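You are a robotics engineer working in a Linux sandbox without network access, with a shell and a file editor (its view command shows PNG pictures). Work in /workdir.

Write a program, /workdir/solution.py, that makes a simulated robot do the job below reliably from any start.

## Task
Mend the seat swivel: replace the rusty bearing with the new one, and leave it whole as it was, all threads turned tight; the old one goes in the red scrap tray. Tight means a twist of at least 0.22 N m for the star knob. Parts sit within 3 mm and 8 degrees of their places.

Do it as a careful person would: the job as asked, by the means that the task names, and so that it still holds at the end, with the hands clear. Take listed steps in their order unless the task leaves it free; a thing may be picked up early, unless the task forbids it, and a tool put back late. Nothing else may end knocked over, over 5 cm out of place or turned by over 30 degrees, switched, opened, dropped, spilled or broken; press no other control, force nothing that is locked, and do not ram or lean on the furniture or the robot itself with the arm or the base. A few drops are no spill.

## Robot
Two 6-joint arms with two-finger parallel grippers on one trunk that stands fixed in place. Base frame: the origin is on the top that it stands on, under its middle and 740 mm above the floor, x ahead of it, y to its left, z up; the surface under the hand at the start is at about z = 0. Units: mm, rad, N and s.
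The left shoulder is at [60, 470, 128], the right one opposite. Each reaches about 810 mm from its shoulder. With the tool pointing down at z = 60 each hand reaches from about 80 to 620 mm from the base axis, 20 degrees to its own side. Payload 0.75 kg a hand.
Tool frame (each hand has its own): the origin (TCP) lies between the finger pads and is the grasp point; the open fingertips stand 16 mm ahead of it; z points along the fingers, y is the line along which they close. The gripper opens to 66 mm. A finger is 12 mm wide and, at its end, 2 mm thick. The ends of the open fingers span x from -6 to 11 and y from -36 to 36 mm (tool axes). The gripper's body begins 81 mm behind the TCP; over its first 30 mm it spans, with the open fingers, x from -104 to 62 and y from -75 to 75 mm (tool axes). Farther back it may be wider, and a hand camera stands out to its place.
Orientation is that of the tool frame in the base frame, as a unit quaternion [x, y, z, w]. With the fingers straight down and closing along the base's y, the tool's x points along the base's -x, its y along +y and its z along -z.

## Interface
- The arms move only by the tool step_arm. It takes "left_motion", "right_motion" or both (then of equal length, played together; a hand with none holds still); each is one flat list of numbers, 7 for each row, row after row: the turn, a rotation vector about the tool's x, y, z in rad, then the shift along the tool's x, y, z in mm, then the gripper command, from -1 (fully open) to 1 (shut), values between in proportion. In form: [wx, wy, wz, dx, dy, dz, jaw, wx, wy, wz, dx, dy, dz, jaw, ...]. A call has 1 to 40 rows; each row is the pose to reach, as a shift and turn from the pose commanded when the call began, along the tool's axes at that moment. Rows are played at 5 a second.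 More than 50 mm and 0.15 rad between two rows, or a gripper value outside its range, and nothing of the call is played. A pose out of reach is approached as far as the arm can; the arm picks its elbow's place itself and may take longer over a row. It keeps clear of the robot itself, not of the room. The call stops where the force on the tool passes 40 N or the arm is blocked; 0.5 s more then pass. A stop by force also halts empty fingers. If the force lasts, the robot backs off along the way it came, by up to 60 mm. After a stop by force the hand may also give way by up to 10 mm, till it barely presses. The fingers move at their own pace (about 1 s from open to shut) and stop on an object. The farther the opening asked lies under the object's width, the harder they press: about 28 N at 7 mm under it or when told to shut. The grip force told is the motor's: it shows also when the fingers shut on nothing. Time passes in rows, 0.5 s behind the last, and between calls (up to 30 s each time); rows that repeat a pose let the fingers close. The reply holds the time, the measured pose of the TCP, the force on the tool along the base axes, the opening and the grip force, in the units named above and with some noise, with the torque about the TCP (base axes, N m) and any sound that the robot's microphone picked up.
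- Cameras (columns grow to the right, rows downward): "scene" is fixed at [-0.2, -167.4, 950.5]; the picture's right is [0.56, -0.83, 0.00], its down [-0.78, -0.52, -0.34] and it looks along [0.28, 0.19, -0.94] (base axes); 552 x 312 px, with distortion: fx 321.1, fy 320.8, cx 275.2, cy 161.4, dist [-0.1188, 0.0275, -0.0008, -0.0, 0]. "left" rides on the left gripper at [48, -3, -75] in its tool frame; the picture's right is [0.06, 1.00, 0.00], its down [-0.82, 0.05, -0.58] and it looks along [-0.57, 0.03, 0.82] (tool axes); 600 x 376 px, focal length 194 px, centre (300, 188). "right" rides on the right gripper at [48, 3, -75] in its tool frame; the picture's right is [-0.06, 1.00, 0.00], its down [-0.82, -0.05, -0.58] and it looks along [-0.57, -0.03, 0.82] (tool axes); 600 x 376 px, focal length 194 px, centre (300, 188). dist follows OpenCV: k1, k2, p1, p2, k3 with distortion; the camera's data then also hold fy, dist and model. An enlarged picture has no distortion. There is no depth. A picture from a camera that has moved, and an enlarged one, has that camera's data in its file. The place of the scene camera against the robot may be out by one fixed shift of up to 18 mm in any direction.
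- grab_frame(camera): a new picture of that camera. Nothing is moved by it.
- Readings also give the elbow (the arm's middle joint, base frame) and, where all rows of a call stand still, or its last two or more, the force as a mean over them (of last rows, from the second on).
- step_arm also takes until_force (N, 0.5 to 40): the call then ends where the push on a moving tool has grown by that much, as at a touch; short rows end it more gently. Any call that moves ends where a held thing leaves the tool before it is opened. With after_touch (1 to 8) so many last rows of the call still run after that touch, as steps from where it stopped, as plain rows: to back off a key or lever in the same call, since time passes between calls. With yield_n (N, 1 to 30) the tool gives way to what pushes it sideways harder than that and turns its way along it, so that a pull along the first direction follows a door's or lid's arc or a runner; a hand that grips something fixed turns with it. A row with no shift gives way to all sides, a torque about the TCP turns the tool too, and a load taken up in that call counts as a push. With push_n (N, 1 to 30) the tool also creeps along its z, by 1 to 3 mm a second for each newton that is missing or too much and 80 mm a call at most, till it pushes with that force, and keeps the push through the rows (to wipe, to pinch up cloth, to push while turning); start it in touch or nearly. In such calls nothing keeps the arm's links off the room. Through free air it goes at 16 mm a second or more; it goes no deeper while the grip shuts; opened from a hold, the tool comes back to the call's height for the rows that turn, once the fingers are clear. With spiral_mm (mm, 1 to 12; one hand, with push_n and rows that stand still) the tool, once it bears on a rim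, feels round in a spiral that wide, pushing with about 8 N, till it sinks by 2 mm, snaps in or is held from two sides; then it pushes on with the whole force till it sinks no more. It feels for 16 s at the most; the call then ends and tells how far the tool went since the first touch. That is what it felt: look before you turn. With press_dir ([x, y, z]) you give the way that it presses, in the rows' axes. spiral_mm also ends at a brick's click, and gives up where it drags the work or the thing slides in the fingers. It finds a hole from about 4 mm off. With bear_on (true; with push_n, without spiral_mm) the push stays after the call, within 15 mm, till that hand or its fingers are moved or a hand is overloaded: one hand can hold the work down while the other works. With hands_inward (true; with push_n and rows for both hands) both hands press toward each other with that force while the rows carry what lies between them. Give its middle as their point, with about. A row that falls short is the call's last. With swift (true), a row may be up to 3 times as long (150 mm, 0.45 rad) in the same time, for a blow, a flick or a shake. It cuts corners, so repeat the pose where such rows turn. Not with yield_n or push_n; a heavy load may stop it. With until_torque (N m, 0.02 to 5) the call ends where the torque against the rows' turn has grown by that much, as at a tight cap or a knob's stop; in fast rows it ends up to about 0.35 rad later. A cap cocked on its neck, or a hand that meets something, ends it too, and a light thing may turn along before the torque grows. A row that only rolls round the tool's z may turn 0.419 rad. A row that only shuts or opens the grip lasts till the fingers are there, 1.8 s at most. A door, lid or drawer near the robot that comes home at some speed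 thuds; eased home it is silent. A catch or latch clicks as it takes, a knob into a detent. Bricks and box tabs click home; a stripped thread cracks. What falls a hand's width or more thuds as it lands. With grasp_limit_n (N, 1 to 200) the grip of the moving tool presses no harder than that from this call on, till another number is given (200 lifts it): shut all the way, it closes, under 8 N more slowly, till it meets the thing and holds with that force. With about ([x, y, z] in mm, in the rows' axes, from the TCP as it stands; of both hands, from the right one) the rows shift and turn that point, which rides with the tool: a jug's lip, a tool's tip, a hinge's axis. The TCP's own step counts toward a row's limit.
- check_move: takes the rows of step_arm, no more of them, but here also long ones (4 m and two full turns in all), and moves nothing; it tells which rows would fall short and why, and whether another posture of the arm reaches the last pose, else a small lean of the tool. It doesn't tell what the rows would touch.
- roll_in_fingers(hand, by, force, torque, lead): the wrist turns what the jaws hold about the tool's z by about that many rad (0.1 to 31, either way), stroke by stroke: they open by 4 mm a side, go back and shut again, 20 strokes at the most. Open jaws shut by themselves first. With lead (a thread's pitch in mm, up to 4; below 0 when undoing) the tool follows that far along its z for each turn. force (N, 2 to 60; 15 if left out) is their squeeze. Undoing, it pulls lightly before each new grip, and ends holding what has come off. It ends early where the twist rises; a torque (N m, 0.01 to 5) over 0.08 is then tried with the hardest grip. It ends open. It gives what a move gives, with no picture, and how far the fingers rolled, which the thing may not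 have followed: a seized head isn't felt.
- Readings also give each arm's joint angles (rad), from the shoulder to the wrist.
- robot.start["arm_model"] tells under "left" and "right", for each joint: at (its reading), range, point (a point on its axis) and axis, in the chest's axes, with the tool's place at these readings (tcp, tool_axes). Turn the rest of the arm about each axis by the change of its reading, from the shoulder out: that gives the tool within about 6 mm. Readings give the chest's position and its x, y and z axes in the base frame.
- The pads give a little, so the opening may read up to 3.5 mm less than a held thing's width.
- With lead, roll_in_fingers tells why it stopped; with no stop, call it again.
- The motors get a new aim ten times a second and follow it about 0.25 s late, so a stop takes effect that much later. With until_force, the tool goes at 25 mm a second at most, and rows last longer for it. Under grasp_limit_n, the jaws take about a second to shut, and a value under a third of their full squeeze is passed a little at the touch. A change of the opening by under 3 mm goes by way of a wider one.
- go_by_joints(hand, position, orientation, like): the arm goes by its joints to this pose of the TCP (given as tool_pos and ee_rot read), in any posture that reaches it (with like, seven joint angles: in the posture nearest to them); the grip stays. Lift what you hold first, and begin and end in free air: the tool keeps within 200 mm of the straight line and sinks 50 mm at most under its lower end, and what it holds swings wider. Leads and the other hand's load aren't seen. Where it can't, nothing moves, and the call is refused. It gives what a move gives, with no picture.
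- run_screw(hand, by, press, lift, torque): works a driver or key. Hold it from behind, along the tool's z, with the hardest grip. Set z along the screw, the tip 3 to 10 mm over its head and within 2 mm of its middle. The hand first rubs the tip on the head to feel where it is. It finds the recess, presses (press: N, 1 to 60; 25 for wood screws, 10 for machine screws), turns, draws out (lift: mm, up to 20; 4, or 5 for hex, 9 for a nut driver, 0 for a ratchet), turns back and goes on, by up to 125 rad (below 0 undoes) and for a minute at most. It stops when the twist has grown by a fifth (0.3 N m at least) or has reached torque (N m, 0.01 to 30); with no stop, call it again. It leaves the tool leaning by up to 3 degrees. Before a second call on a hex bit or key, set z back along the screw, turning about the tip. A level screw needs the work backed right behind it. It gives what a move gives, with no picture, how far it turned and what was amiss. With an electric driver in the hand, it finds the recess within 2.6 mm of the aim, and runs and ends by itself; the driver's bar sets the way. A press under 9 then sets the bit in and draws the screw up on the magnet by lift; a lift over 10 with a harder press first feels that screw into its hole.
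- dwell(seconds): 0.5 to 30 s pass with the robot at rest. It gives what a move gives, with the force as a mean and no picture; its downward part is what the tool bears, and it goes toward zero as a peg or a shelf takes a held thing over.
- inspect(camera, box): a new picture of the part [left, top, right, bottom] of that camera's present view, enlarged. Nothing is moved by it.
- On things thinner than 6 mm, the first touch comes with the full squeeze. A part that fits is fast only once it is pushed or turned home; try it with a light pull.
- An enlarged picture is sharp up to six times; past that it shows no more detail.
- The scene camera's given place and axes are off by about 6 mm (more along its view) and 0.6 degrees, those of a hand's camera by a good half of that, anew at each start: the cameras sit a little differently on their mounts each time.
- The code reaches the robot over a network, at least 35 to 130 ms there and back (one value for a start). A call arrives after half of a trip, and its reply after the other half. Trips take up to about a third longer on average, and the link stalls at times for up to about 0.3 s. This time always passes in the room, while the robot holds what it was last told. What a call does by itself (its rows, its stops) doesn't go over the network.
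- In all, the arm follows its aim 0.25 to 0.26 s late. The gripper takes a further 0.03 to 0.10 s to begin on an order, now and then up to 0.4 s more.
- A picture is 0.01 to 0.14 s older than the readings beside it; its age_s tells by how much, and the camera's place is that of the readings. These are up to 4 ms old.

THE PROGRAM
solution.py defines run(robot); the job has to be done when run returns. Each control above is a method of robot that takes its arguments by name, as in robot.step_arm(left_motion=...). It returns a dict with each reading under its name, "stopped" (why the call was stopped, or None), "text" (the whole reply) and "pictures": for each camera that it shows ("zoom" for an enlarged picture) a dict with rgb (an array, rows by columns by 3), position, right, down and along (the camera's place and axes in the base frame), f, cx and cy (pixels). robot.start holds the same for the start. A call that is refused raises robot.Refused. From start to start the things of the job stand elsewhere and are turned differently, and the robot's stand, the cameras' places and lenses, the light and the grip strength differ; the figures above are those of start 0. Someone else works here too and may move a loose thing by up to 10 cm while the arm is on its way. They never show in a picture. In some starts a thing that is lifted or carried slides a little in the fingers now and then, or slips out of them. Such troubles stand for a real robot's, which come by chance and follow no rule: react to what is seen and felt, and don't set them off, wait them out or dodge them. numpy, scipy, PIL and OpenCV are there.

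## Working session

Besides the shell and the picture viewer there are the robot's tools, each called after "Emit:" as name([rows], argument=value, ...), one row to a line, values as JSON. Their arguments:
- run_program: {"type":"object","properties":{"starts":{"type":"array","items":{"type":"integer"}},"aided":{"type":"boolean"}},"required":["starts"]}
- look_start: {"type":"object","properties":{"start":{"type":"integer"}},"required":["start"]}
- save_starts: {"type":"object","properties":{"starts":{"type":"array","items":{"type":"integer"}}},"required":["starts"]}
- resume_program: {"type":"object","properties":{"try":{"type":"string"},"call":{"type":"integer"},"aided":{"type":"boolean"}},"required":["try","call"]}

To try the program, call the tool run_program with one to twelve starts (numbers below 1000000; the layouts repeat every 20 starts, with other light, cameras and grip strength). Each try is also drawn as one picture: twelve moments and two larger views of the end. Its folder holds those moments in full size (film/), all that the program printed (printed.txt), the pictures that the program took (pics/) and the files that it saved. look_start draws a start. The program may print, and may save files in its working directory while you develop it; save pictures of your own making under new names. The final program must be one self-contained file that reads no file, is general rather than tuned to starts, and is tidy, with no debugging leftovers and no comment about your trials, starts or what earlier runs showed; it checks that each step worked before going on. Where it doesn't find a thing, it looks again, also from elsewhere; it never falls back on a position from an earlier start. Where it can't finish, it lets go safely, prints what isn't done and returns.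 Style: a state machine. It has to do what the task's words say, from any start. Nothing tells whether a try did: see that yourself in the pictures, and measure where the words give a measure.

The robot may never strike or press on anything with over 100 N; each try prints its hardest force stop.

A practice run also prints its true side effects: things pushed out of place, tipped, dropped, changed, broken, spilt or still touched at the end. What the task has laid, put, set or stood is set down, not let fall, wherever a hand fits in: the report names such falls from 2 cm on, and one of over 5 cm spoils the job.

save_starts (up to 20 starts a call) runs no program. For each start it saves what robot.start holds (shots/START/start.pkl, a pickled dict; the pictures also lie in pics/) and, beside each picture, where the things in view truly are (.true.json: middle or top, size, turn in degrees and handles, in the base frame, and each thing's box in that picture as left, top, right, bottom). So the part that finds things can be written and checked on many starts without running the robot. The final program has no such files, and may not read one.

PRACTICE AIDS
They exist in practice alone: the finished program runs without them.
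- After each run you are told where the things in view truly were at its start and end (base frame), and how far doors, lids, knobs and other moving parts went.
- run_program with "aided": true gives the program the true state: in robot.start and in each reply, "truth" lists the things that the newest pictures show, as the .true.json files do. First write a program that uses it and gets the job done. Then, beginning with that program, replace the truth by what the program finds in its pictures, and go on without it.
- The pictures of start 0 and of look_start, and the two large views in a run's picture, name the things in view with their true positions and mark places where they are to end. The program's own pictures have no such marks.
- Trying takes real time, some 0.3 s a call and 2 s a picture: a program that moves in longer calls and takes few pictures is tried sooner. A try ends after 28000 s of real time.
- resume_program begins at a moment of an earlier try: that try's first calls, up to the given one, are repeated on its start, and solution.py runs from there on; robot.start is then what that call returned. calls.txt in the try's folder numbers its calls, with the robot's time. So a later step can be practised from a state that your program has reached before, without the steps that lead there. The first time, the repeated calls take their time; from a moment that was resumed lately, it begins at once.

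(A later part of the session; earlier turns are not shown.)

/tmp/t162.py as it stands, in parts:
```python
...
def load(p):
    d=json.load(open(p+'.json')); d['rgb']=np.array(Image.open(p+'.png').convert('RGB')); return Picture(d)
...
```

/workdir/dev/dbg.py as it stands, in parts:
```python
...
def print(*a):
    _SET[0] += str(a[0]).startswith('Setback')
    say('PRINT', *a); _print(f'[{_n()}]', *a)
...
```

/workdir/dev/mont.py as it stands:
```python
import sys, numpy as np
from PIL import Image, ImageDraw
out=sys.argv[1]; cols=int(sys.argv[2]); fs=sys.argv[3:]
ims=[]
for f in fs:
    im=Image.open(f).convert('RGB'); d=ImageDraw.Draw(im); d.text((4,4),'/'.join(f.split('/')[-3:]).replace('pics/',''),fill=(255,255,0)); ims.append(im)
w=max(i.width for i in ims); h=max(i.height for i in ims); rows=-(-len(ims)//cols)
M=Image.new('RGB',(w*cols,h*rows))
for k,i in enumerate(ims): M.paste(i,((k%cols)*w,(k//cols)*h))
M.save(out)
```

View /tmp/set.png

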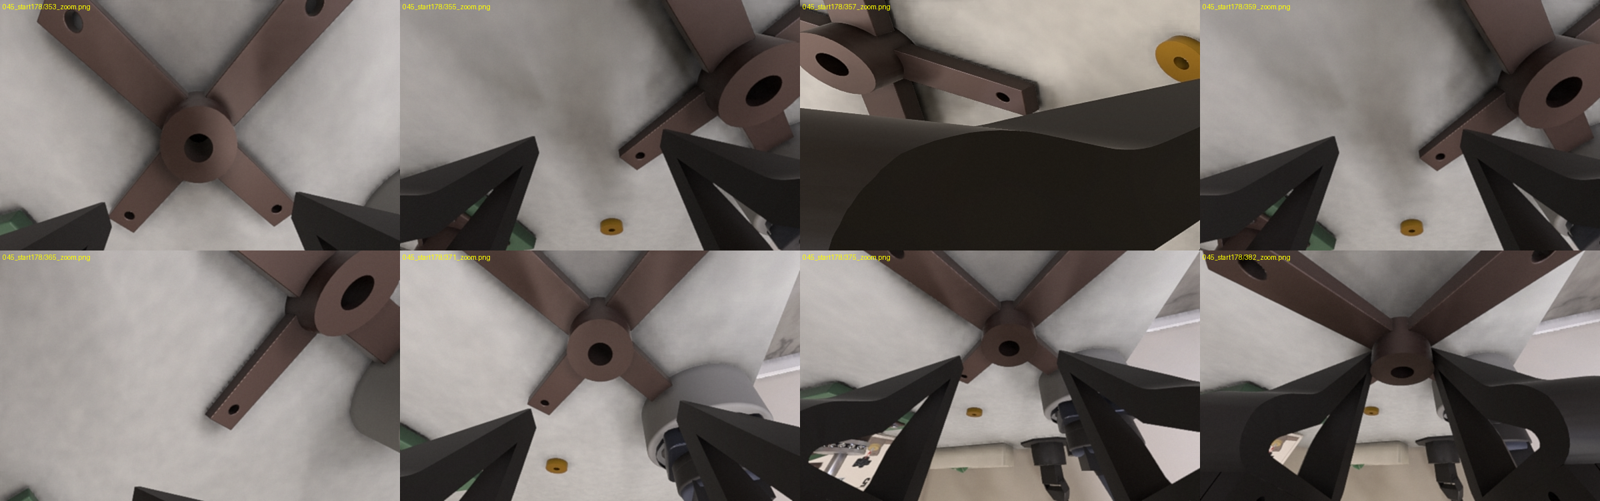

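Emit:
run_program(starts=[182,183,184,185,186,187,188,189,190,191,192,193], aided=false)

```text
start 182: the program ran to its end; ended at 771 s after 523 calls; force stops 0; side effects: none; picture: runs/046_start182/film.png
truly, at the start (base frame, mm): new bearing middle [216.0, 119.0, 8.0], turned 134.0 degrees; seat spider middle [349.0, -11.0, 86.0], turned -90.0 degrees; brass collar middle [349.0, -11.0, 105.0], turned -90.0 degrees; star knob middle [349.0, -12.0, 121.0], turned -90.0 degrees; rusty bearing middle [349.0, -11.0, 64.0], turned -90.0 degrees; scrap top [334.0, -232.0, 4.0], turned -107.0 degrees; red scrap tray middle [334.0, -232.0, 15.0], turned -107.0 degrees; swivel stand middle [349.0, -11.0, 60.0], turned -90.0 degrees; leaflet middle [616.0, 7.0, 133.0], turned -89.0 degrees
truly, at the end (base frame, mm): new bearing middle [349.0, -12.0, 64.0], turned 139.0 degrees; seat spider middle [349.0, -10.0, 86.0], turned -90.0 degrees; brass collar middle [349.0, -12.0, 105.0], turned -79.0 degrees; star knob middle [350.0, -11.0, 121.0], turned 22.0 degrees; rusty bearing middle [336.0, -233.0, 12.0], turned -134.0 degrees; scrap top [334.0, -232.0, 4.0], turned -107.0 degrees; red scrap tray middle [334.0, -232.0, 15.0], turned -107.0 degrees; yellow duster middle [278.0, 478.0, 25.0], its own corners [[383.0, 517.0, 5.0], [331.0, 433.0, 29.0], [223.0, 416.0, 39.0], [223.0, 545.0, 61.0]], 21% lying open; cloth tub middle [389.0, 474.0, 40.0], turned -90.0 degrees; green cloth middle [478.0, 483.0, 34.0], its own corners [[509.0, 479.0, 5.0], [455.0, 398.0, 7.0], [545.0, 405.0, 53.0], [495.0, 580.0, 62.0]], 26% lying open; orange t-shirt middle [406.0, -629.0, 44.0], its own corners (two of the hem, then the upper outer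 ends) [[414.0, -723.0, 3.0], [388.0, -619.0, 2.0], [533.0, -710.0, 12.0], [347.0, -697.0, 1.0]], the middle of its top edge [438.0, -519.0, 4.0], 12% lying open; swivel stand middle [349.0, -11.0, 60.0], turned -90.0 degrees; yoke jig middle [657.0, -411.0, 59.0], turned -90.0 degrees
The swivel is mended.

start 183: the program ran to its end; ended at 720 s after 500 calls; force stops 0; side effects: none; picture: runs/046_start183/film.png
truly, at the start (base frame, mm): new bearing middle [429.0, 223.0, 8.0], turned -4.0 degrees; seat spider middle [349.0, -11.0, 86.0], turned -90.0 degrees; brass collar middle [349.0, -11.0, 105.0], turned -90.0 degrees; star knob middle [349.0, -12.0, 121.0], turned -90.0 degrees; rusty bearing middle [349.0, -11.0, 64.0], turned -90.0 degrees; scrap top [316.0, -257.0, 4.0], turned -65.0 degrees; swivel stand middle [349.0, -11.0, 60.0], turned -90.0 degrees; red scrap tray middle [316.0, -257.0, 15.0], turned -65.0 degrees; leaflet middle [631.0, 23.0, 133.0], turned -88.0 degrees
truly, at the end (base frame, mm): new bearing middle [350.0, -12.0, 64.0], turned -29.0 degrees; seat spider middle [349.0, -10.0, 86.0], turned -91.0 degrees; brass collar middle [350.0, -11.0, 105.0], turned -98.0 degrees; star knob middle [350.0, -11.0, 121.0], turned 22.0 degrees; rusty bearing middle [318.0, -249.0, 12.0], turned -135.0 degrees; scrap top [316.0, -256.0, 4.0], turned -65.0 degrees; red scrap tray middle [316.0, -256.0, 15.0], turned -65.0 degrees; yellow duster middle [278.0, 478.0, 25.0], its own corners [[383.0, 517.0, 5.0], [331.0, 433.0, 29.0], [223.0, 416.0, 39.0], [223.0, 545.0, 61.0]], 21% lying open; cloth tub middle [389.0, 474.0, 40.0], turned -90.0 degrees; green cloth middle [478.0, 483.0, 34.0], its own corners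 [[509.0, 479.0, 5.0], [455.0, 398.0, 7.0], [545.0, 405.0, 53.0], [495.0, 580.0, 62.0]], 26% lying open; orange t-shirt middle [406.0, -629.0, 44.0], its own corners (two of the hem, then the upper outer ends) [[414.0, -723.0, 3.0], [388.0, -619.0, 2.0], [533.0, -710.0, 12.0], [347.0, -697.0, 1.0]], the middle of its top edge [438.0, -519.0, 4.0], 12% lying open; swivel stand middle [349.0, -11.0, 60.0], turned -90.0 degrees; yoke jig middle [657.0, -411.0, 59.0], turned -90.0 degrees
The swivel is mended.

start 184: the program ran to its end; ended at 831 s after 559 calls; force stops 0; side effects: none; picture: runs/046_start184/film.png
truly, at the start (base frame, mm): new bearing middle [225.0, 12.0, 8.0], turned 80.0 degrees; seat spider middle [349.0, -11.0, 86.0], turned -90.0 degrees; brass collar middle [349.0, -11.0, 105.0], turned -90.0 degrees; star knob middle [349.0, -12.0, 121.0], turned -90.0 degrees; rusty bearing middle [349.0, -11.0, 64.0], turned -90.0 degrees; scrap top [388.0, -241.0, 4.0], turned -64.0 degrees; swivel stand middle [349.0, -11.0, 60.0], turned -90.0 degrees; red scrap tray middle [388.0, -241.0, 15.0], turned -64.0 degrees; leaflet middle [628.0, -34.0, 133.0], turned -91.0 degrees
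truly, at the end (base frame, mm): new bearing middle [349.0, -10.0, 64.0], turned 68.0 degrees; seat spider middle [349.0, -11.0, 86.0], turned -90.0 degrees; brass collar middle [349.0, -11.0, 105.0], turned -103.0 degrees; star knob middle [350.0, -10.0, 121.0], turned 42.0 degrees; rusty bearing middle [387.0, -243.0, 12.0], turned -114.0 degrees; scrap top [388.0, -241.0, 4.0], turned -64.0 degrees; yellow duster middle [278.0, 478.0, 25.0], its own corners [[383.0, 517.0, 5.0], [330.0, 433.0, 29.0], [223.0, 416.0, 39.0], [223.0, 545.0, 61.0]], 21% lying open; cloth tub middle [389.0, 474.0, 40.0], turned -90.0 degrees; red scrap tray middle [388.0, -241.0, 15.0], turned -64.0 degrees; green cloth middle [478.0, 483.0, 34.0], its own corners [[509.0, 480.0, 5.0], [454.0, 398.0, 7.0], [545.0, 405.0, 53.0], [494.0, 580.0, 62.0]], 26% lying open; swivel stand middle [349.0, -11.0, 60.0], turned -90.0 degrees; orange t-shirt middle [407.0, -629.0, 44.0], its own corners (two of the hem, then the upper outer ends) [[414.0, -723.0, 3.0], [388.0, -618.0, 2.0], [533.0, -709.0, 12.0], [347.0, -697.0, 1.0]], the middle of its top edge [438.0, -519.0, 4.0], 12% lying open
Setback: the brass collar is no longer in the fingers
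The swivel is mended.

start 185: the program ran to its end; ended at 820 s after 565 calls; force stops 0; side effects: none; picture: runs/046_start185/film.png
truly, at the start (base frame, mm): new bearing middle [384.0, 144.0, 8.0], turned 165.0 degrees; seat spider middle [349.0, -11.0, 86.0], turned -90.0 degrees; brass collar middle [349.0, -11.0, 105.0], turned -90.0 degrees; star knob middle [349.0, -12.0, 121.0], turned -90.0 degrees; rusty bearing middle [349.0, -11.0, 64.0], turned -90.0 degrees; scrap top [325.0, -257.0, 4.0], turned -110.0 degrees; red scrap tray middle [325.0, -257.0, 15.0], turned -110.0 degrees; swivel stand middle [349.0, -11.0, 60.0], turned -90.0 degrees; leaflet middle [633.0, 6.0, 133.0], turned -87.0 degrees
truly, at the end (base frame, mm): new bearing middle [348.0, -11.0, 64.0], turned 146.0 degrees; seat spider middle [348.0, -9.0, 86.0], turned -91.0 degrees; brass collar middle [349.0, -9.0, 105.0], turned -102.0 degrees; star knob middle [349.0, -10.0, 121.0], turned 18.0 degrees; rusty bearing middle [324.0, -249.0, 12.0], turned -163.0 degrees; scrap top [325.0, -257.0, 4.0], turned -110.0 degrees; red scrap tray middle [325.0, -257.0, 15.0], turned -110.0 degrees; yellow duster middle [278.0, 478.0, 25.0], its own corners [[383.0, 517.0, 5.0], [330.0, 433.0, 29.0], [223.0, 416.0, 39.0], [223.0, 545.0, 61.0]], 21% lying open; cloth tub middle [389.0, 474.0, 40.0], turned -90.0 degrees; green cloth middle [478.0, 483.0, 34.0], its own corners [[509.0, 480.0, 5.0], [454.0, 398.0, 7.0], [545.0, 405.0, 53.0], [494.0, 580.0, 62.0]], 26% lying open; swivel stand middle [348.0, -10.0, 60.0], turned -91.0 degrees; orange t-shirt middle [407.0, -629.0, 44.0], its own corners (two of the hem, then the upper outer ends) [[414.0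, -723.0, 3.0], [388.0, -618.0, 2.0], [533.0, -709.0, 12.0], [347.0, -697.0, 1.0]], the middle of its top edge [438.0, -519.0, 4.0], 12% lying open
The swivel is mended.

start 186: the program ran to its end; ended at 832 s after 550 calls; force stops 0; side effects: none; picture: runs/046_start186/film.png
truly, at the start (base frame, mm): new bearing middle [363.0, 293.0, 8.0], turned -117.0 degrees; seat spider middle [349.0, -11.0, 86.0], turned -90.0 degrees; brass collar middle [349.0, -11.0, 105.0], turned -90.0 degrees; star knob middle [349.0, -12.0, 121.0], turned -90.0 degrees; rusty bearing middle [349.0, -11.0, 64.0], turned -90.0 degrees; scrap top [330.0, -266.0, 4.0], turned -102.0 degrees; swivel stand middle [349.0, -11.0, 60.0], turned -90.0 degrees; red scrap tray middle [330.0, -266.0, 15.0], turned -102.0 degrees; leaflet middle [617.0, -23.0, 133.0], turned -87.0 degrees
truly, at the end (base frame, mm): new bearing middle [350.0, -11.0, 64.0], turned 129.0 degrees; seat spider middle [349.0, -10.0, 86.0], turned -90.0 degrees; brass collar middle [349.0, -10.0, 105.0], turned 103.0 degrees; star knob middle [350.0, -11.0, 121.0], turned 4.0 degrees; rusty bearing middle [329.0, -280.0, 12.0], turned -168.0 degrees; scrap top [328.0, -282.0, 4.0], turned -103.0 degrees; red scrap tray middle [328.0, -282.0, 15.0], turned -103.0 degrees; yellow duster middle [278.0, 478.0, 25.0], its own corners [[383.0, 517.0, 5.0], [331.0, 433.0, 29.0], [223.0, 416.0, 39.0], [223.0, 545.0, 61.0]], 21% lying open; cloth tub middle [389.0, 474.0, 40.0], turned -90.0 degrees; green cloth middle [478.0, 483.0, 34.0], its own corners [[509.0, 479.0, 5.0], [455.0, 398.0, 7.0], [545.0, 405.0, 53.0], [495.0, 580.0, 62.0]], 26% lying open; swivel stand middle [349.0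, -11.0, 60.0], turned -90.0 degrees; orange t-shirt middle [406.0, -629.0, 44.0], its own corners (two of the hem, then the upper outer ends) [[414.0, -723.0, 3.0], [388.0, -619.0, 2.0], [533.0, -710.0, 12.0], [347.0, -697.0, 1.0]], the middle of its top edge [438.0, -519.0, 4.0], 12% lying open
Setback: stopped in row 8 (right hand): the held thing left the tool; the commanded pose is now the measured one
The swivel is mended.

start 187: the program ran to its end; ended at 768 s after 528 calls; force stops 0; side effects: none; picture: runs/046_start187/film.png
truly, at the start (base frame, mm): new bearing middle [356.0, 173.0, 8.0], turned -56.0 degrees; seat spider middle [349.0, -11.0, 86.0], turned -90.0 degrees; brass collar middle [349.0, -11.0, 105.0], turned -90.0 degrees; star knob middle [349.0, -12.0, 121.0], turned -90.0 degrees; rusty bearing middle [349.0, -11.0, 64.0], turned -90.0 degrees; scrap top [384.0, -262.0, 4.0], turned -60.0 degrees; swivel stand middle [349.0, -11.0, 60.0], turned -90.0 degrees; red scrap tray middle [384.0, -262.0, 15.0], turned -60.0 degrees; leaflet middle [619.0, -31.0, 133.0], turned -85.0 degrees
truly, at the end (base frame, mm): new bearing middle [349.0, -12.0, 64.0], turned -74.0 degrees; seat spider middle [350.0, -11.0, 86.0], turned -90.0 degrees; brass collar middle [350.0, -11.0, 105.0], turned -10.0 degrees; star knob middle [350.0, -11.0, 121.0], turned 19.0 degrees; rusty bearing middle [387.0, -259.0, 12.0], turned -115.0 degrees; scrap top [384.0, -261.0, 4.0], turned -60.0 degrees; yellow duster middle [278.0, 478.0, 25.0], its own corners [[383.0, 517.0, 5.0], [331.0, 433.0, 29.0], [223.0, 416.0, 39.0], [223.0, 545.0, 61.0]], 21% lying open; red scrap tray middle [384.0, -261.0, 15.0], turned -60.0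 degrees; cloth tub middle [389.0, 474.0, 40.0], turned -90.0 degrees; green cloth middle [478.0, 483.0, 34.0], its own corners [[509.0, 479.0, 5.0], [455.0, 398.0, 7.0], [545.0, 405.0, 53.0], [495.0, 580.0, 62.0]], 26% lying open; orange t-shirt middle [406.0, -629.0, 44.0], its own corners (two of the hem, then the upper outer ends) [[414.0, -723.0, 3.0], [388.0, -619.0, 2.0], [533.0, -710.0, 12.0], [347.0, -697.0, 1.0]], the middle of its top edge [438.0, -519.0, 4.0], 12% lying open; swivel stand middle [349.0, -11.0, 60.0], turned -90.0 degrees
Setback: stopped in row 10 (right hand): the held thing left the tool; the commanded pose is now the measured one
The swivel is mended.

start 188: the program ran to its end; ended at 703 s after 507 calls; force stops 0; side effects: none; picture: runs/046_start188/film.png
truly, at the start (base frame, mm): new bearing middle [385.0, 183.0, 8.0], turned -11.0 degrees; seat spider middle [349.0, 39.0, 86.0], turned -90.0 degrees; brass collar middle [349.0, 39.0, 105.0], turned -90.0 degrees; star knob middle [349.0, 38.0, 121.0], turned -90.0 degrees; rusty bearing middle [349.0, 39.0, 64.0], turned -90.0 degrees; scrap top [318.0, -246.0, 4.0], turned -62.0 degrees; red scrap tray middle [318.0, -246.0, 15.0], turned -62.0 degrees; swivel stand middle [349.0, 39.0, 60.0], turned -90.0 degrees; leaflet middle [629.0, 14.0, 133.0], turned -91.0 degrees; yellow duster middle [278.0, 528.0, 25.0], its own corners [[382.0, 567.0, 5.0], [330.0, 483.0, 29.0], [223.0, 466.0, 39.0], [223.0, 595.0, 61.0]], 21% lying open
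truly, at the end (base frame, mm): new bearing middle [349.0, 38.0, 64.0], turned -26.0 degrees; seat spider middle [348.0, 39.0, 86.0], turned -91.0 degrees; brass collar middle [350.0, 39.0, 105.0], turned -86.0 degrees; star knob middle [350.0, 40.0, 121.0], turned 56.0 degrees; rusty bearing middle [323.0, -245.0, 12.0], turned -107.0 degrees; scrap top [319.0, -245.0, 4.0], turned -62.0 degrees; red scrap tray middle [319.0, -245.0, 15.0], turned -62.0 degrees; yellow duster middle [278.0, 528.0, 25.0], its own corners [[382.0, 567.0, 5.0], [330.0, 483.0, 29.0], [223.0, 466.0, 39.0], [223.0, 595.0, 61.0]], 21% lying open; cloth tub middle [389.0, 524.0, 40.0], turned -90.0 degrees; orange t-shirt middle [407.0, -579.0, 44.0], its own corners (two of the hem, then the upper outer ends) [[414.0, -673.0, 3.0], [388.0, -568.0, 2.0], [533.0, -659.0, 12.0], [347.0, -647.0, 1.0]], the middle of its top edge [438.0, -469.0, 4.0], 12% lying open; swivel stand middle [349.0, 39.0, 60.0], turned -90.0 degrees; green cloth middle [478.0, 533.0, 34.0], its own corners [[509.0, 530.0, 5.0], [454.0, 448.0, 7.0], [545.0, 455.0, 53.0], [494.0, 630.0, 62.0]], 26% lying open; yoke jig middle [657.0, -361.0, 59.0], turned -90.0 degrees
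The swivel is mended.

start 189: the program ran to its end; ended at 786 s after 518 calls; force stops 0; side effects: none; picture: runs/046_start189/film.png
truly, at the start (base frame, mm): new bearing middle [238.0, 138.0, 8.0], turned -140.0 degrees; seat spider middle [349.0, -11.0, 86.0], turned -90.0 degrees; brass collar middle [349.0, -11.0, 105.0], turned -90.0 degrees; star knob middle [349.0, -12.0, 121.0], turned -90.0 degrees; rusty bearing middle [349.0, -11.0, 64.0], turned -90.0 degrees; scrap top [318.0, -282.0, 4.0], turned -109.0 degrees; swivel stand middle [349.0, -11.0, 60.0], turned -90.0 degrees; red scrap tray middle [318.0, -282.0, 15.0], turned -109.0 degrees; leaflet middle [624.0, 13.0, 133.0], turned -92.0 degrees
truly, at the end (base frame, mm): new bearing middle [349.0, -12.0, 64.0], turned -137.0 degrees; seat spider middle [349.0, -11.0, 86.0], turned -90.0 degrees; brass collar middle [350.0, -10.0, 105.0], turned -99.0 degrees; star knob middle [350.0, -10.0, 121.0], turned 24.0 degrees; rusty bearing middle [321.0, -283.0, 12.0], turned -168.0 degrees; scrap top [318.0, -282.0, 4.0], turned -109.0 degrees; red scrap tray middle [318.0, -282.0, 15.0], turned -109.0 degrees; yellow duster middle [278.0, 478.0, 25.0], its own corners [[383.0, 517.0, 5.0], [330.0, 433.0, 29.0], [223.0, 416.0, 39.0], [223.0, 545.0, 61.0]], 21% lying open; cloth tub middle [389.0, 474.0, 40.0], turned -90.0 degrees; green cloth middle [478.0, 483.0, 34.0], its own corners [[509.0, 480.0, 5.0], [454.0, 398.0, 7.0], [545.0, 405.0, 53.0], [494.0, 580.0, 62.0]], 26% lying open; swivel stand middle [349.0, -11.0, 60.0], turned -90.0 degrees; orange t-shirt middle [407.0, -629.0, 44.0], its own corners (two of the hem, then the upper outer ends) [[414.0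, -723.0, 3.0], [388.0, -618.0, 2.0], [533.0, -709.0, 12.0], [347.0, -697.0, 1.0]], the middle of its top edge [438.0, -519.0, 4.0], 12% lying open; yoke jig middle [657.0, -411.0, 59.0], turned -90.0 degrees
The swivel is mended.

start 190: the program ran to its end; ended at 792 s after 569 calls; force stops 0; side effects: none; picture: runs/046_start190/film.png
truly, at the start (base frame, mm): new bearing middle [277.0, 287.0, 8.0], turned 125.0 degrees; seat spider middle [349.0, 39.0, 86.0], turned -90.0 degrees; brass collar middle [349.0, 39.0, 105.0], turned -90.0 degrees; star knob middle [349.0, 38.0, 121.0], turned -90.0 degrees; rusty bearing middle [349.0, 39.0, 64.0], turned -90.0 degrees; scrap top [317.0, -230.0, 4.0], turned -79.0 degrees; swivel stand middle [349.0, 39.0, 60.0], turned -90.0 degrees; red scrap tray middle [317.0, -230.0, 15.0], turned -79.0 degrees; leaflet middle [629.0, 45.0, 133.0], turned -96.0 degrees; yellow duster middle [278.0, 528.0, 25.0], its own corners [[382.0, 567.0, 5.0], [330.0, 483.0, 29.0], [223.0, 466.0, 39.0], [223.0, 595.0, 61.0]], 21% lying open; cloth tub middle [389.0, 524.0, 40.0], turned -90.0 degrees
truly, at the end (base frame, mm): new bearing middle [350.0, 39.0, 64.0], turned 109.0 degrees; seat spider middle [349.0, 39.0, 86.0], turned -90.0 degrees; brass collar middle [349.0, 39.0, 105.0], turned -85.0 degrees; star knob middle [350.0, 40.0, 121.0], turned 53.0 degrees; rusty bearing middle [316.0, -227.0, 12.0], turned -106.0 degrees; scrap top [317.0, -230.0, 4.0], turned -79.0 degrees; red scrap tray middle [317.0, -230.0, 15.0], turned -79.0 degrees; yellow duster middle [278.0, 528.0, 25.0], its own corners [[382.0, 567.0, 5.0], [330.0, 483.0, 29.0], [223.0, 466.0, 39.0], [223.0, 595.0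, 61.0]], 21% lying open; cloth tub middle [389.0, 524.0, 40.0], turned -90.0 degrees; orange t-shirt middle [407.0, -579.0, 44.0], its own corners (two of the hem, then the upper outer ends) [[414.0, -673.0, 3.0], [388.0, -568.0, 2.0], [533.0, -659.0, 12.0], [347.0, -647.0, 1.0]], the middle of its top edge [438.0, -469.0, 4.0], 12% lying open; swivel stand middle [349.0, 39.0, 60.0], turned -90.0 degrees; green cloth middle [478.0, 533.0, 34.0], its own corners [[509.0, 530.0, 5.0], [454.0, 448.0, 7.0], [545.0, 455.0, 53.0], [494.0, 630.0, 62.0]], 26% lying open; yoke jig middle [657.0, -361.0, 59.0], turned -90.0 degrees
The swivel is mended.

start 191: the program ran to its end; ended at 824 s after 567 calls; force stops 0; side effects: none; picture: runs/046_start191/film.png
truly, at the start (base frame, mm): new bearing middle [246.0, 164.0, 8.0], turned -126.0 degrees; seat spider middle [349.0, -11.0, 86.0], turned -90.0 degrees; brass collar middle [349.0, -11.0, 105.0], turned -90.0 degrees; star knob middle [349.0, -12.0, 121.0], turned -90.0 degrees; rusty bearing middle [349.0, -11.0, 64.0], turned -90.0 degrees; scrap top [382.0, -239.0, 4.0], turned -74.0 degrees; red scrap tray middle [382.0, -239.0, 15.0], turned -74.0 degrees; swivel stand middle [349.0, -11.0, 60.0], turned -90.0 degrees; leaflet middle [622.0, -9.0, 133.0], turned -91.0 degrees; yellow duster middle [278.0, 478.0, 25.0], its own corners [[383.0, 517.0, 5.0], [330.0, 433.0, 29.0], [223.0, 416.0, 39.0], [223.0, 545.0, 61.0]], 21% lying open
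truly, at the end (base frame, mm): new bearing middle [349.0, -12.0, 64.0], turned -126.0 degrees; seat spider middle [349.0, -10.0, 86.0], turned -90.0 degrees; brass collar middle [349.0, -10.0, 105.0], turned -101.0 degrees; star knob middle [350.0, -10.0, 121.0], turned 22.0 degrees; rusty bearing middle [386.0, -248.0, 12.0], turned -114.0 degrees; scrap top [381.0, -243.0, 4.0], turned -75.0 degrees; yellow duster middle [278.0, 478.0, 25.0], its own corners [[383.0, 517.0, 5.0], [330.0, 433.0, 29.0], [223.0, 416.0, 39.0], [223.0, 545.0, 61.0]], 21% lying open; red scrap tray middle [381.0, -243.0, 15.0], turned -75.0 degrees; cloth tub middle [389.0, 474.0, 40.0], turned -90.0 degrees; green cloth middle [478.0, 483.0, 34.0], its own corners [[509.0, 480.0, 5.0], [454.0, 398.0, 7.0], [545.0, 405.0, 53.0], [494.0, 580.0, 62.0]], 26% lying open; swivel stand middle [349.0, -11.0, 60.0], turned -90.0 degrees; orange t-shirt middle [407.0, -629.0, 44.0], its own corners (two of the hem, then the upper outer ends) [[414.0, -723.0, 3.0], [388.0, -618.0, 2.0], [533.0, -709.0, 12.0], [347.0, -697.0, 1.0]], the middle of its top edge [438.0, -519.0, 4.0], 12% lying open
Setback: stopped in row 2 (right hand): the held thing left the tool; the commanded pose is now the measured one
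The swivel is mended.

start 192: the program ran to its end; ended at 725 s after 511 calls; force stops 0; side effects: none; picture: runs/046_start192/film.png
truly, at the start (base frame, mm): new bearing middle [326.0, 144.0, 8.0], turned -174.0 degrees; seat spider middle [349.0, -11.0, 86.0], turned -90.0 degrees; brass collar middle [349.0, -11.0, 105.0], turned -90.0 degrees; star knob middle [349.0, -12.0, 121.0], turned -90.0 degrees; rusty bearing middle [349.0, -11.0, 64.0], turned -90.0 degrees; scrap top [364.0, -230.0, 4.0], turned -88.0 degrees; red scrap tray middle [364.0, -230.0, 15.0], turned -88.0 degrees; swivel stand middle [349.0, -11.0, 60.0], turned -90.0 degrees; leaflet middle [614.0, -15.0, 133.0], turned -95.0 degrees
truly, at the end (base frame, mm): new bearing middle [350.0, -11.0, 64.0], turned 178.0 degrees; seat spider middle [349.0, -10.0, 86.0], turned -90.0 degrees; brass collar middle [350.0, -11.0, 105.0], turned -92.0 degrees; star knob middle [350.0, -10.0, 121.0], turned 23.0 degrees; rusty bearing middle [367.0, -231.0, 12.0], turned -109.0 degrees; scrap top [364.0, -229.0, 4.0], turned -88.0 degrees; yellow duster middle [278.0, 478.0, 25.0], its own corners [[383.0, 517.0, 5.0], [330.0, 433.0, 29.0], [223.0, 416.0, 39.0], [223.0, 545.0, 61.0]], 21% lying open; red scrap tray middle [364.0, -229.0, 15.0], turned -88.0 degrees; cloth tub middle [389.0, 474.0, 40.0], turned -90.0 degrees; green cloth middle [478.0, 483.0, 34.0], its own corners [[509.0, 480.0, 5.0], [454.0, 398.0, 7.0], [545.0, 405.0, 53.0], [494.0, 580.0, 62.0]], 26% lying open; swivel stand middle [349.0, -11.0, 60.0], turned -90.0 degrees; orange t-shirt middle [407.0, -629.0, 44.0], its own corners (two of the hem, then the upper outer ends) [[414.0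, -723.0, 3.0], [388.0, -618.0, 2.0], [533.0, -709.0, 12.0], [347.0, -697.0, 1.0]], the middle of its top edge [438.0, -519.0, 4.0], 12% lying open
The swivel is mended.

start 193: the program ran to its end; ended at 715 s after 498 calls; force stops 0; side effects: none; picture: runs/046_start193/film.png
truly, at the start (base frame, mm): new bearing middle [338.0, 290.0, 8.0], turned 170.0 degrees; seat spider middle [349.0, 39.0, 86.0], turned -90.0 degrees; brass collar middle [349.0, 39.0, 105.0], turned -90.0 degrees; star knob middle [349.0, 38.0, 121.0], turned -90.0 degrees; rusty bearing middle [349.0, 39.0, 64.0], turned -90.0 degrees; scrap top [336.0, -190.0, 4.0], turned -87.0 degrees; swivel stand middle [349.0, 39.0, 60.0], turned -90.0 degrees; red scrap tray middle [336.0, -190.0, 15.0], turned -87.0 degrees; leaflet middle [625.0, 29.0, 133.0], turned -84.0 degrees; yellow duster middle [278.0, 528.0, 25.0], its own corners [[382.0, 567.0, 5.0], [330.0, 483.0, 29.0], [223.0, 466.0, 39.0], [223.0, 595.0, 61.0]], 21% lying open
truly, at the end (base frame, mm): new bearing middle [349.0, 38.0, 64.0], turned 147.0 degrees; seat spider middle [348.0, 39.0, 86.0], turned -89.0 degrees; brass collar middle [350.0, 38.0, 105.0], turned -89.0 degrees; star knob middle [350.0, 40.0, 121.0], turned 51.0 degrees; rusty bearing middle [336.0, -190.0, 12.0], turned -105.0 degrees; scrap top [336.0, -190.0, 4.0], turned -87.0 degrees; red scrap tray middle [336.0, -190.0, 15.0], turned -87.0 degrees; yellow duster middle [278.0, 528.0, 25.0], its own corners [[382.0, 567.0, 5.0], [330.0, 483.0, 29.0], [223.0, 466.0, 39.0], [223.0, 595.0, 61.0]], 21% lying open; cloth tub middle [389.0, 524.0, 40.0], turned -90.0 degrees; orange t-shirt middle [407.0, -579.0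, 44.0], its own corners (two of the hem, then the upper outer ends) [[414.0, -673.0, 3.0], [388.0, -568.0, 2.0], [533.0, -659.0, 12.0], [347.0, -647.0, 1.0]], the middle of its top edge [438.0, -469.0, 4.0], 12% lying open; green cloth middle [478.0, 533.0, 34.0], its own corners [[509.0, 530.0, 5.0], [454.0, 448.0, 7.0], [545.0, 455.0, 53.0], [494.0, 630.0, 62.0]], 26% lying open; swivel stand middle [349.0, 39.0, 60.0], turned -90.0 degrees; yoke jig middle [657.0, -361.0, 59.0], turned -90.0 degrees
The swivel is mended.
```

```bash
cd /workdir && fs=""; for k in 182 183 184 185 186 187 188 189 190 191 192 193; do fs="$fs $(ls runs/046_start$k/pics/*_zoom.png | sort -t/ -k4,4n | tail -1)"; done; python dev/mont.py /tmp/end046.png 4 $fs && python -c "
from PIL import Image
im=Image.open('/tmp/end046.png'); im.thumbnail((1400,1400)); im.save('/tmp/end046.png')"
python - <<'E'
import json,glob
for k in (186,):
    out=[]
    for f in sorted(glob.glob(f'runs/046_start{k}/pics/*_zoom.json'),key=lambda f:int(f.split('/')[-1].split('_')[0])):
        n=int(f.split('/')[-1].split('_')[0])
        d=json.load(open(f)); p=d.get('position')
        if 170<n<400: out.append(f"{n}:{p[0]:.0f},{p[1]:.0f},{p[2]:.0f}")
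    print(k,' '.join(out))
E
sed -n '/    def lower/,/    def roll/p' solution.py
```

```text
186 178:394,9,237 179:394,9,237 184:167,-7,180 200:167,-11,147 206:323,-64,219 207:323,-64,219 209:322,-64,204 210:322,-64,204 222:323,-63,228 223:323,-63,228 229:244,-192,259 231:244,-192,259 235:353,-80,208 236:353,-80,208 238:351,-83,180 239:351,-83,180 248:352,-80,229 249:352,-80,229 252:142,-188,181 265:142,-188,141 270:323,-61,217 271:323,-61,217 273:321,-64,165 274:321,-64,165 281:322,-63,231 282:322,-63,231 286:279,-245,186 287:279,-245,186 290:278,-260,180 291:278,-260,180 303:277,-262,145 309:325,236,154 311:322,236,100 317:319,238,107 323:310,41,220 324:310,41,219 333:310,41,207 334:310,41,207 339:309,41,208 340:308,41,208 362:310,39,162 363:310,39,162 369:145,-182,159 371:142,-184,115 378:144,-188,118 382:353,-81,217 383:353,-81,217 389:350,-83,215 390:350,-83,215
    def lower(self, line, expected, lowest, steer_to=-np.inf):
        """Go down along the vertical through the pose `line` till the tool bears on something; True if it does.

        Heights are the TCP's. The steps are short near the heights `expected`; well above them only a firm push counts.
        Below `steer_to` the tool is no longer steered, but left to follow what guides it.
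        """
        heights, forces = [self.tool[2, 3]], [self.force[2]]
        while heights[-1] > lowest and len(heights) < 40:
            tool, z = self.tool, heights[-1]
            step = np.clip(min(z - height - 3 if z > height - 5 else np.inf for height in expected), 3.0, 8.0)
            aim = lifted(line, z - line[2, 3]) if z > steer_to else tool
            self.glide(self.toward(lifted(displaced(tool, 0.6 * difference(aim, tool)), -step)), 4.0)
            heights.append(self.tool[2, 3])
            forces.append(self.force[2])
            pressing = forces[-1] - np.clip(np.percentile(forces, 30), -1.0, 3.5)
            stalled = len(heights) > 2 and heights[-3] - heights[-1] < 1.2 and heights[-1] < expected[0] + 2
            if pressing > (3.5 if stalled else 9):
                return True
        return False

    def ease(self):
        """Take the push off what the tool bears on."""
        self.glide(lifted(self.command, 4.0))

    def roll(self, angle, step=0.4, sink=0.0, **options):
```

View /tmp/end046.png

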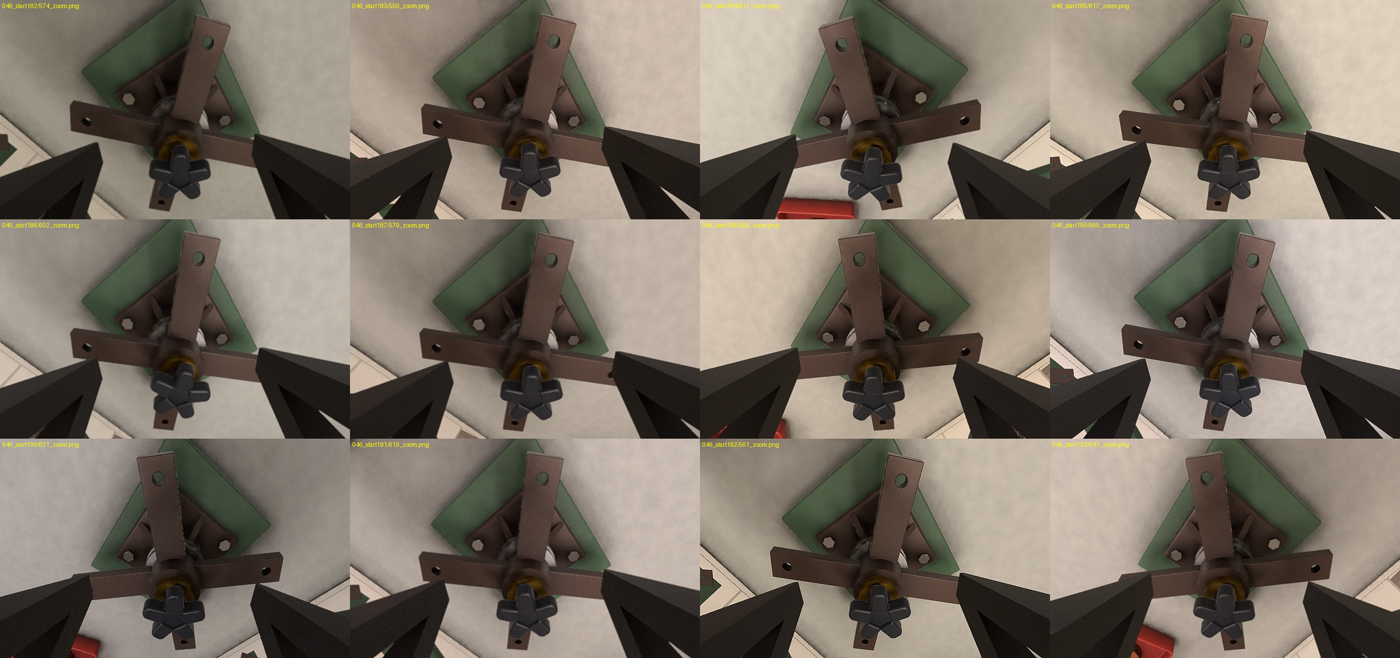

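```bash
cd /workdir && ls runs/046_start186/pics | awk -F_ '$1>=222 && $1<=303' | grep png | tr '\n' ' '; python dev/mont.py /tmp/t186.png 3 runs/046_start186/pics/{231,286,287,290,291,303}_zoom.png; python -c "
from PIL import Image
im=Image.open('/tmp/t186.png'); im.thumbnail((1500,1500)); im.save('/tmp/t186.png')"; sed -n '/    def spot/,/    def seek/p' solution.py; ls runs/046_start186/film
```

```text
222_zoom.png 223_zoom.png 229_zoom.png 230_right.png 231_zoom.png 235_zoom.png 236_zoom.png 238_zoom.png 239_zoom.png 248_zoom.png 249_zoom.png 252_zoom.png 265_zoom.png 270_zoom.png 271_zoom.png 273_zoom.png 274_zoom.png 281_zoom.png 282_zoom.png 286_zoom.png 287_zoom.png 290_zoom.png 291_zoom.png 303_zoom.png     def spot(self, arm, thing):
        """Look for a loose thing from where the arm is, and note the surest sighting; False if there is none."""
        seen = []
        for sighting in self.sightings(arm, thing):
            seen.append(sighting)
            if not thing.fallen or sighting[0] > 0.88:
                break
        if not seen:
            return False
        _, tip, frame, picture = max(seen, key=lambda sighting: sighting[0])
        if thing is self.tray:
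            middle = picture.project(apply(inv(picture.camera), frame[:3, 3]))
            thing.move_to(pose(frame[:3, :3], on_plane(picture, middle, 0.0)))
        else:
            thing.lie(tip).move_to(frame)
        if thing is self.old:
            self.scrapped = amid(picture, thing, self.tray)
        return True

    def seek(self, thing):
00_0s.png
01_37s.png
02_76s.png
03_101s.png
04_144s.png
05_201s.png
06_278s.png
07_387s.png
08_534s.png
09_626s.png
10_734s.png
11_832s.png
```

View /tmp/t186.png

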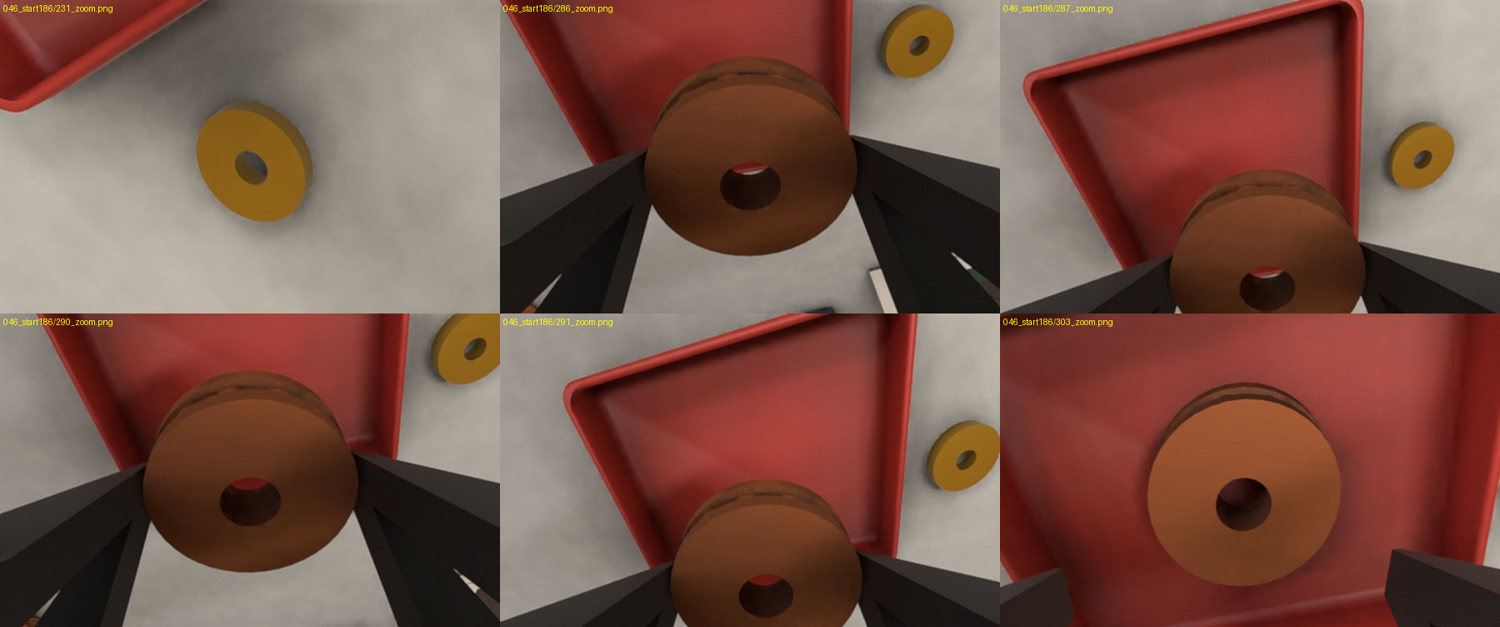

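```bash
cd /workdir && cmp solution.py runs/046_start193/solution.py && cmp solution.py runs/045_start170/solution.py && echo "same file as tested"; python -m pyflakes solution.py 2>/dev/null; grep -nE "^(import|from) " solution.py; grep -nE "print\(|open\(|pickle|truth|\.json" solution.py; grep -nE "#" solution.py | head -60; sed -n 1,14p solution.py; grep -c "The swivel is mended" runs/04[56]_start*/printed.txt | awk -F: '{s+=$2} END {print s" of "NR" ended mended"}'; grep -h Setback runs/04[56]_start*/printed.txt
```

```text
same file as tested
10:from copy import copy
11:from itertools import product
13:import cv2
14:import numpy as np
15:from scipy.linalg import block_diag
16:from scipy.spatial import cKDTree
17:from scipy.spatial.transform import Rotation
1804:            print(f"Setback: {trouble}")
1818:    print("Not done: " + "; ".join(undone) if undone else "The swivel is mended.")
19:# ---------------------------------------------------------------- geometry
102:# ---------------------------------------------------------------- pictures and edge fitting
340:# ---------------------------------------------------------------- shapes of the things (mm, origin under their axis)
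554:# ---------------------------------------------------------------- the arms
929:# ---------------------------------------------------------------- finding things
1065:# ---------------------------------------------------------------- the job
1111:    # ---- what is where
1141:    # ---- looking
1316:    # ---- moving about
1356:    # ---- planning
1470:    # ---- states
"""Mend the seat swivel: swap its rusty bearing for the new one.

The star knob, the collar and the spider come off the post and wait on the table, the rusty bearing goes into the scrap
tray, the new one takes its place, and the rest go back in order; last the knob is turned tight.

Things are found by fitting their outlines to the hand cameras' pictures. The swivel's stand is the mark by which the
arms' readings are corrected. The steps are the states of the state machine `Job`. Units are mm, rad, N and N m.
"""

from copy import copy
from itertools import product

import cv2
import numpy as np
24 of 24 ended mended
Setback: the spider does not go down the post
Setback: the brass collar does not go down the post
Setback: the spider does not sit in its place
Setback: the brass collar is no longer in the fingers
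Setback: stopped in row 8 (right hand): the held thing left the tool; the commanded pose is now the measured one
Setback: stopped in row 10 (right hand): the held thing left the tool; the commanded pose is now the measured one
Setback: stopped in row 2 (right hand): the held thing left the tool; the commanded pose is now the measured one
```

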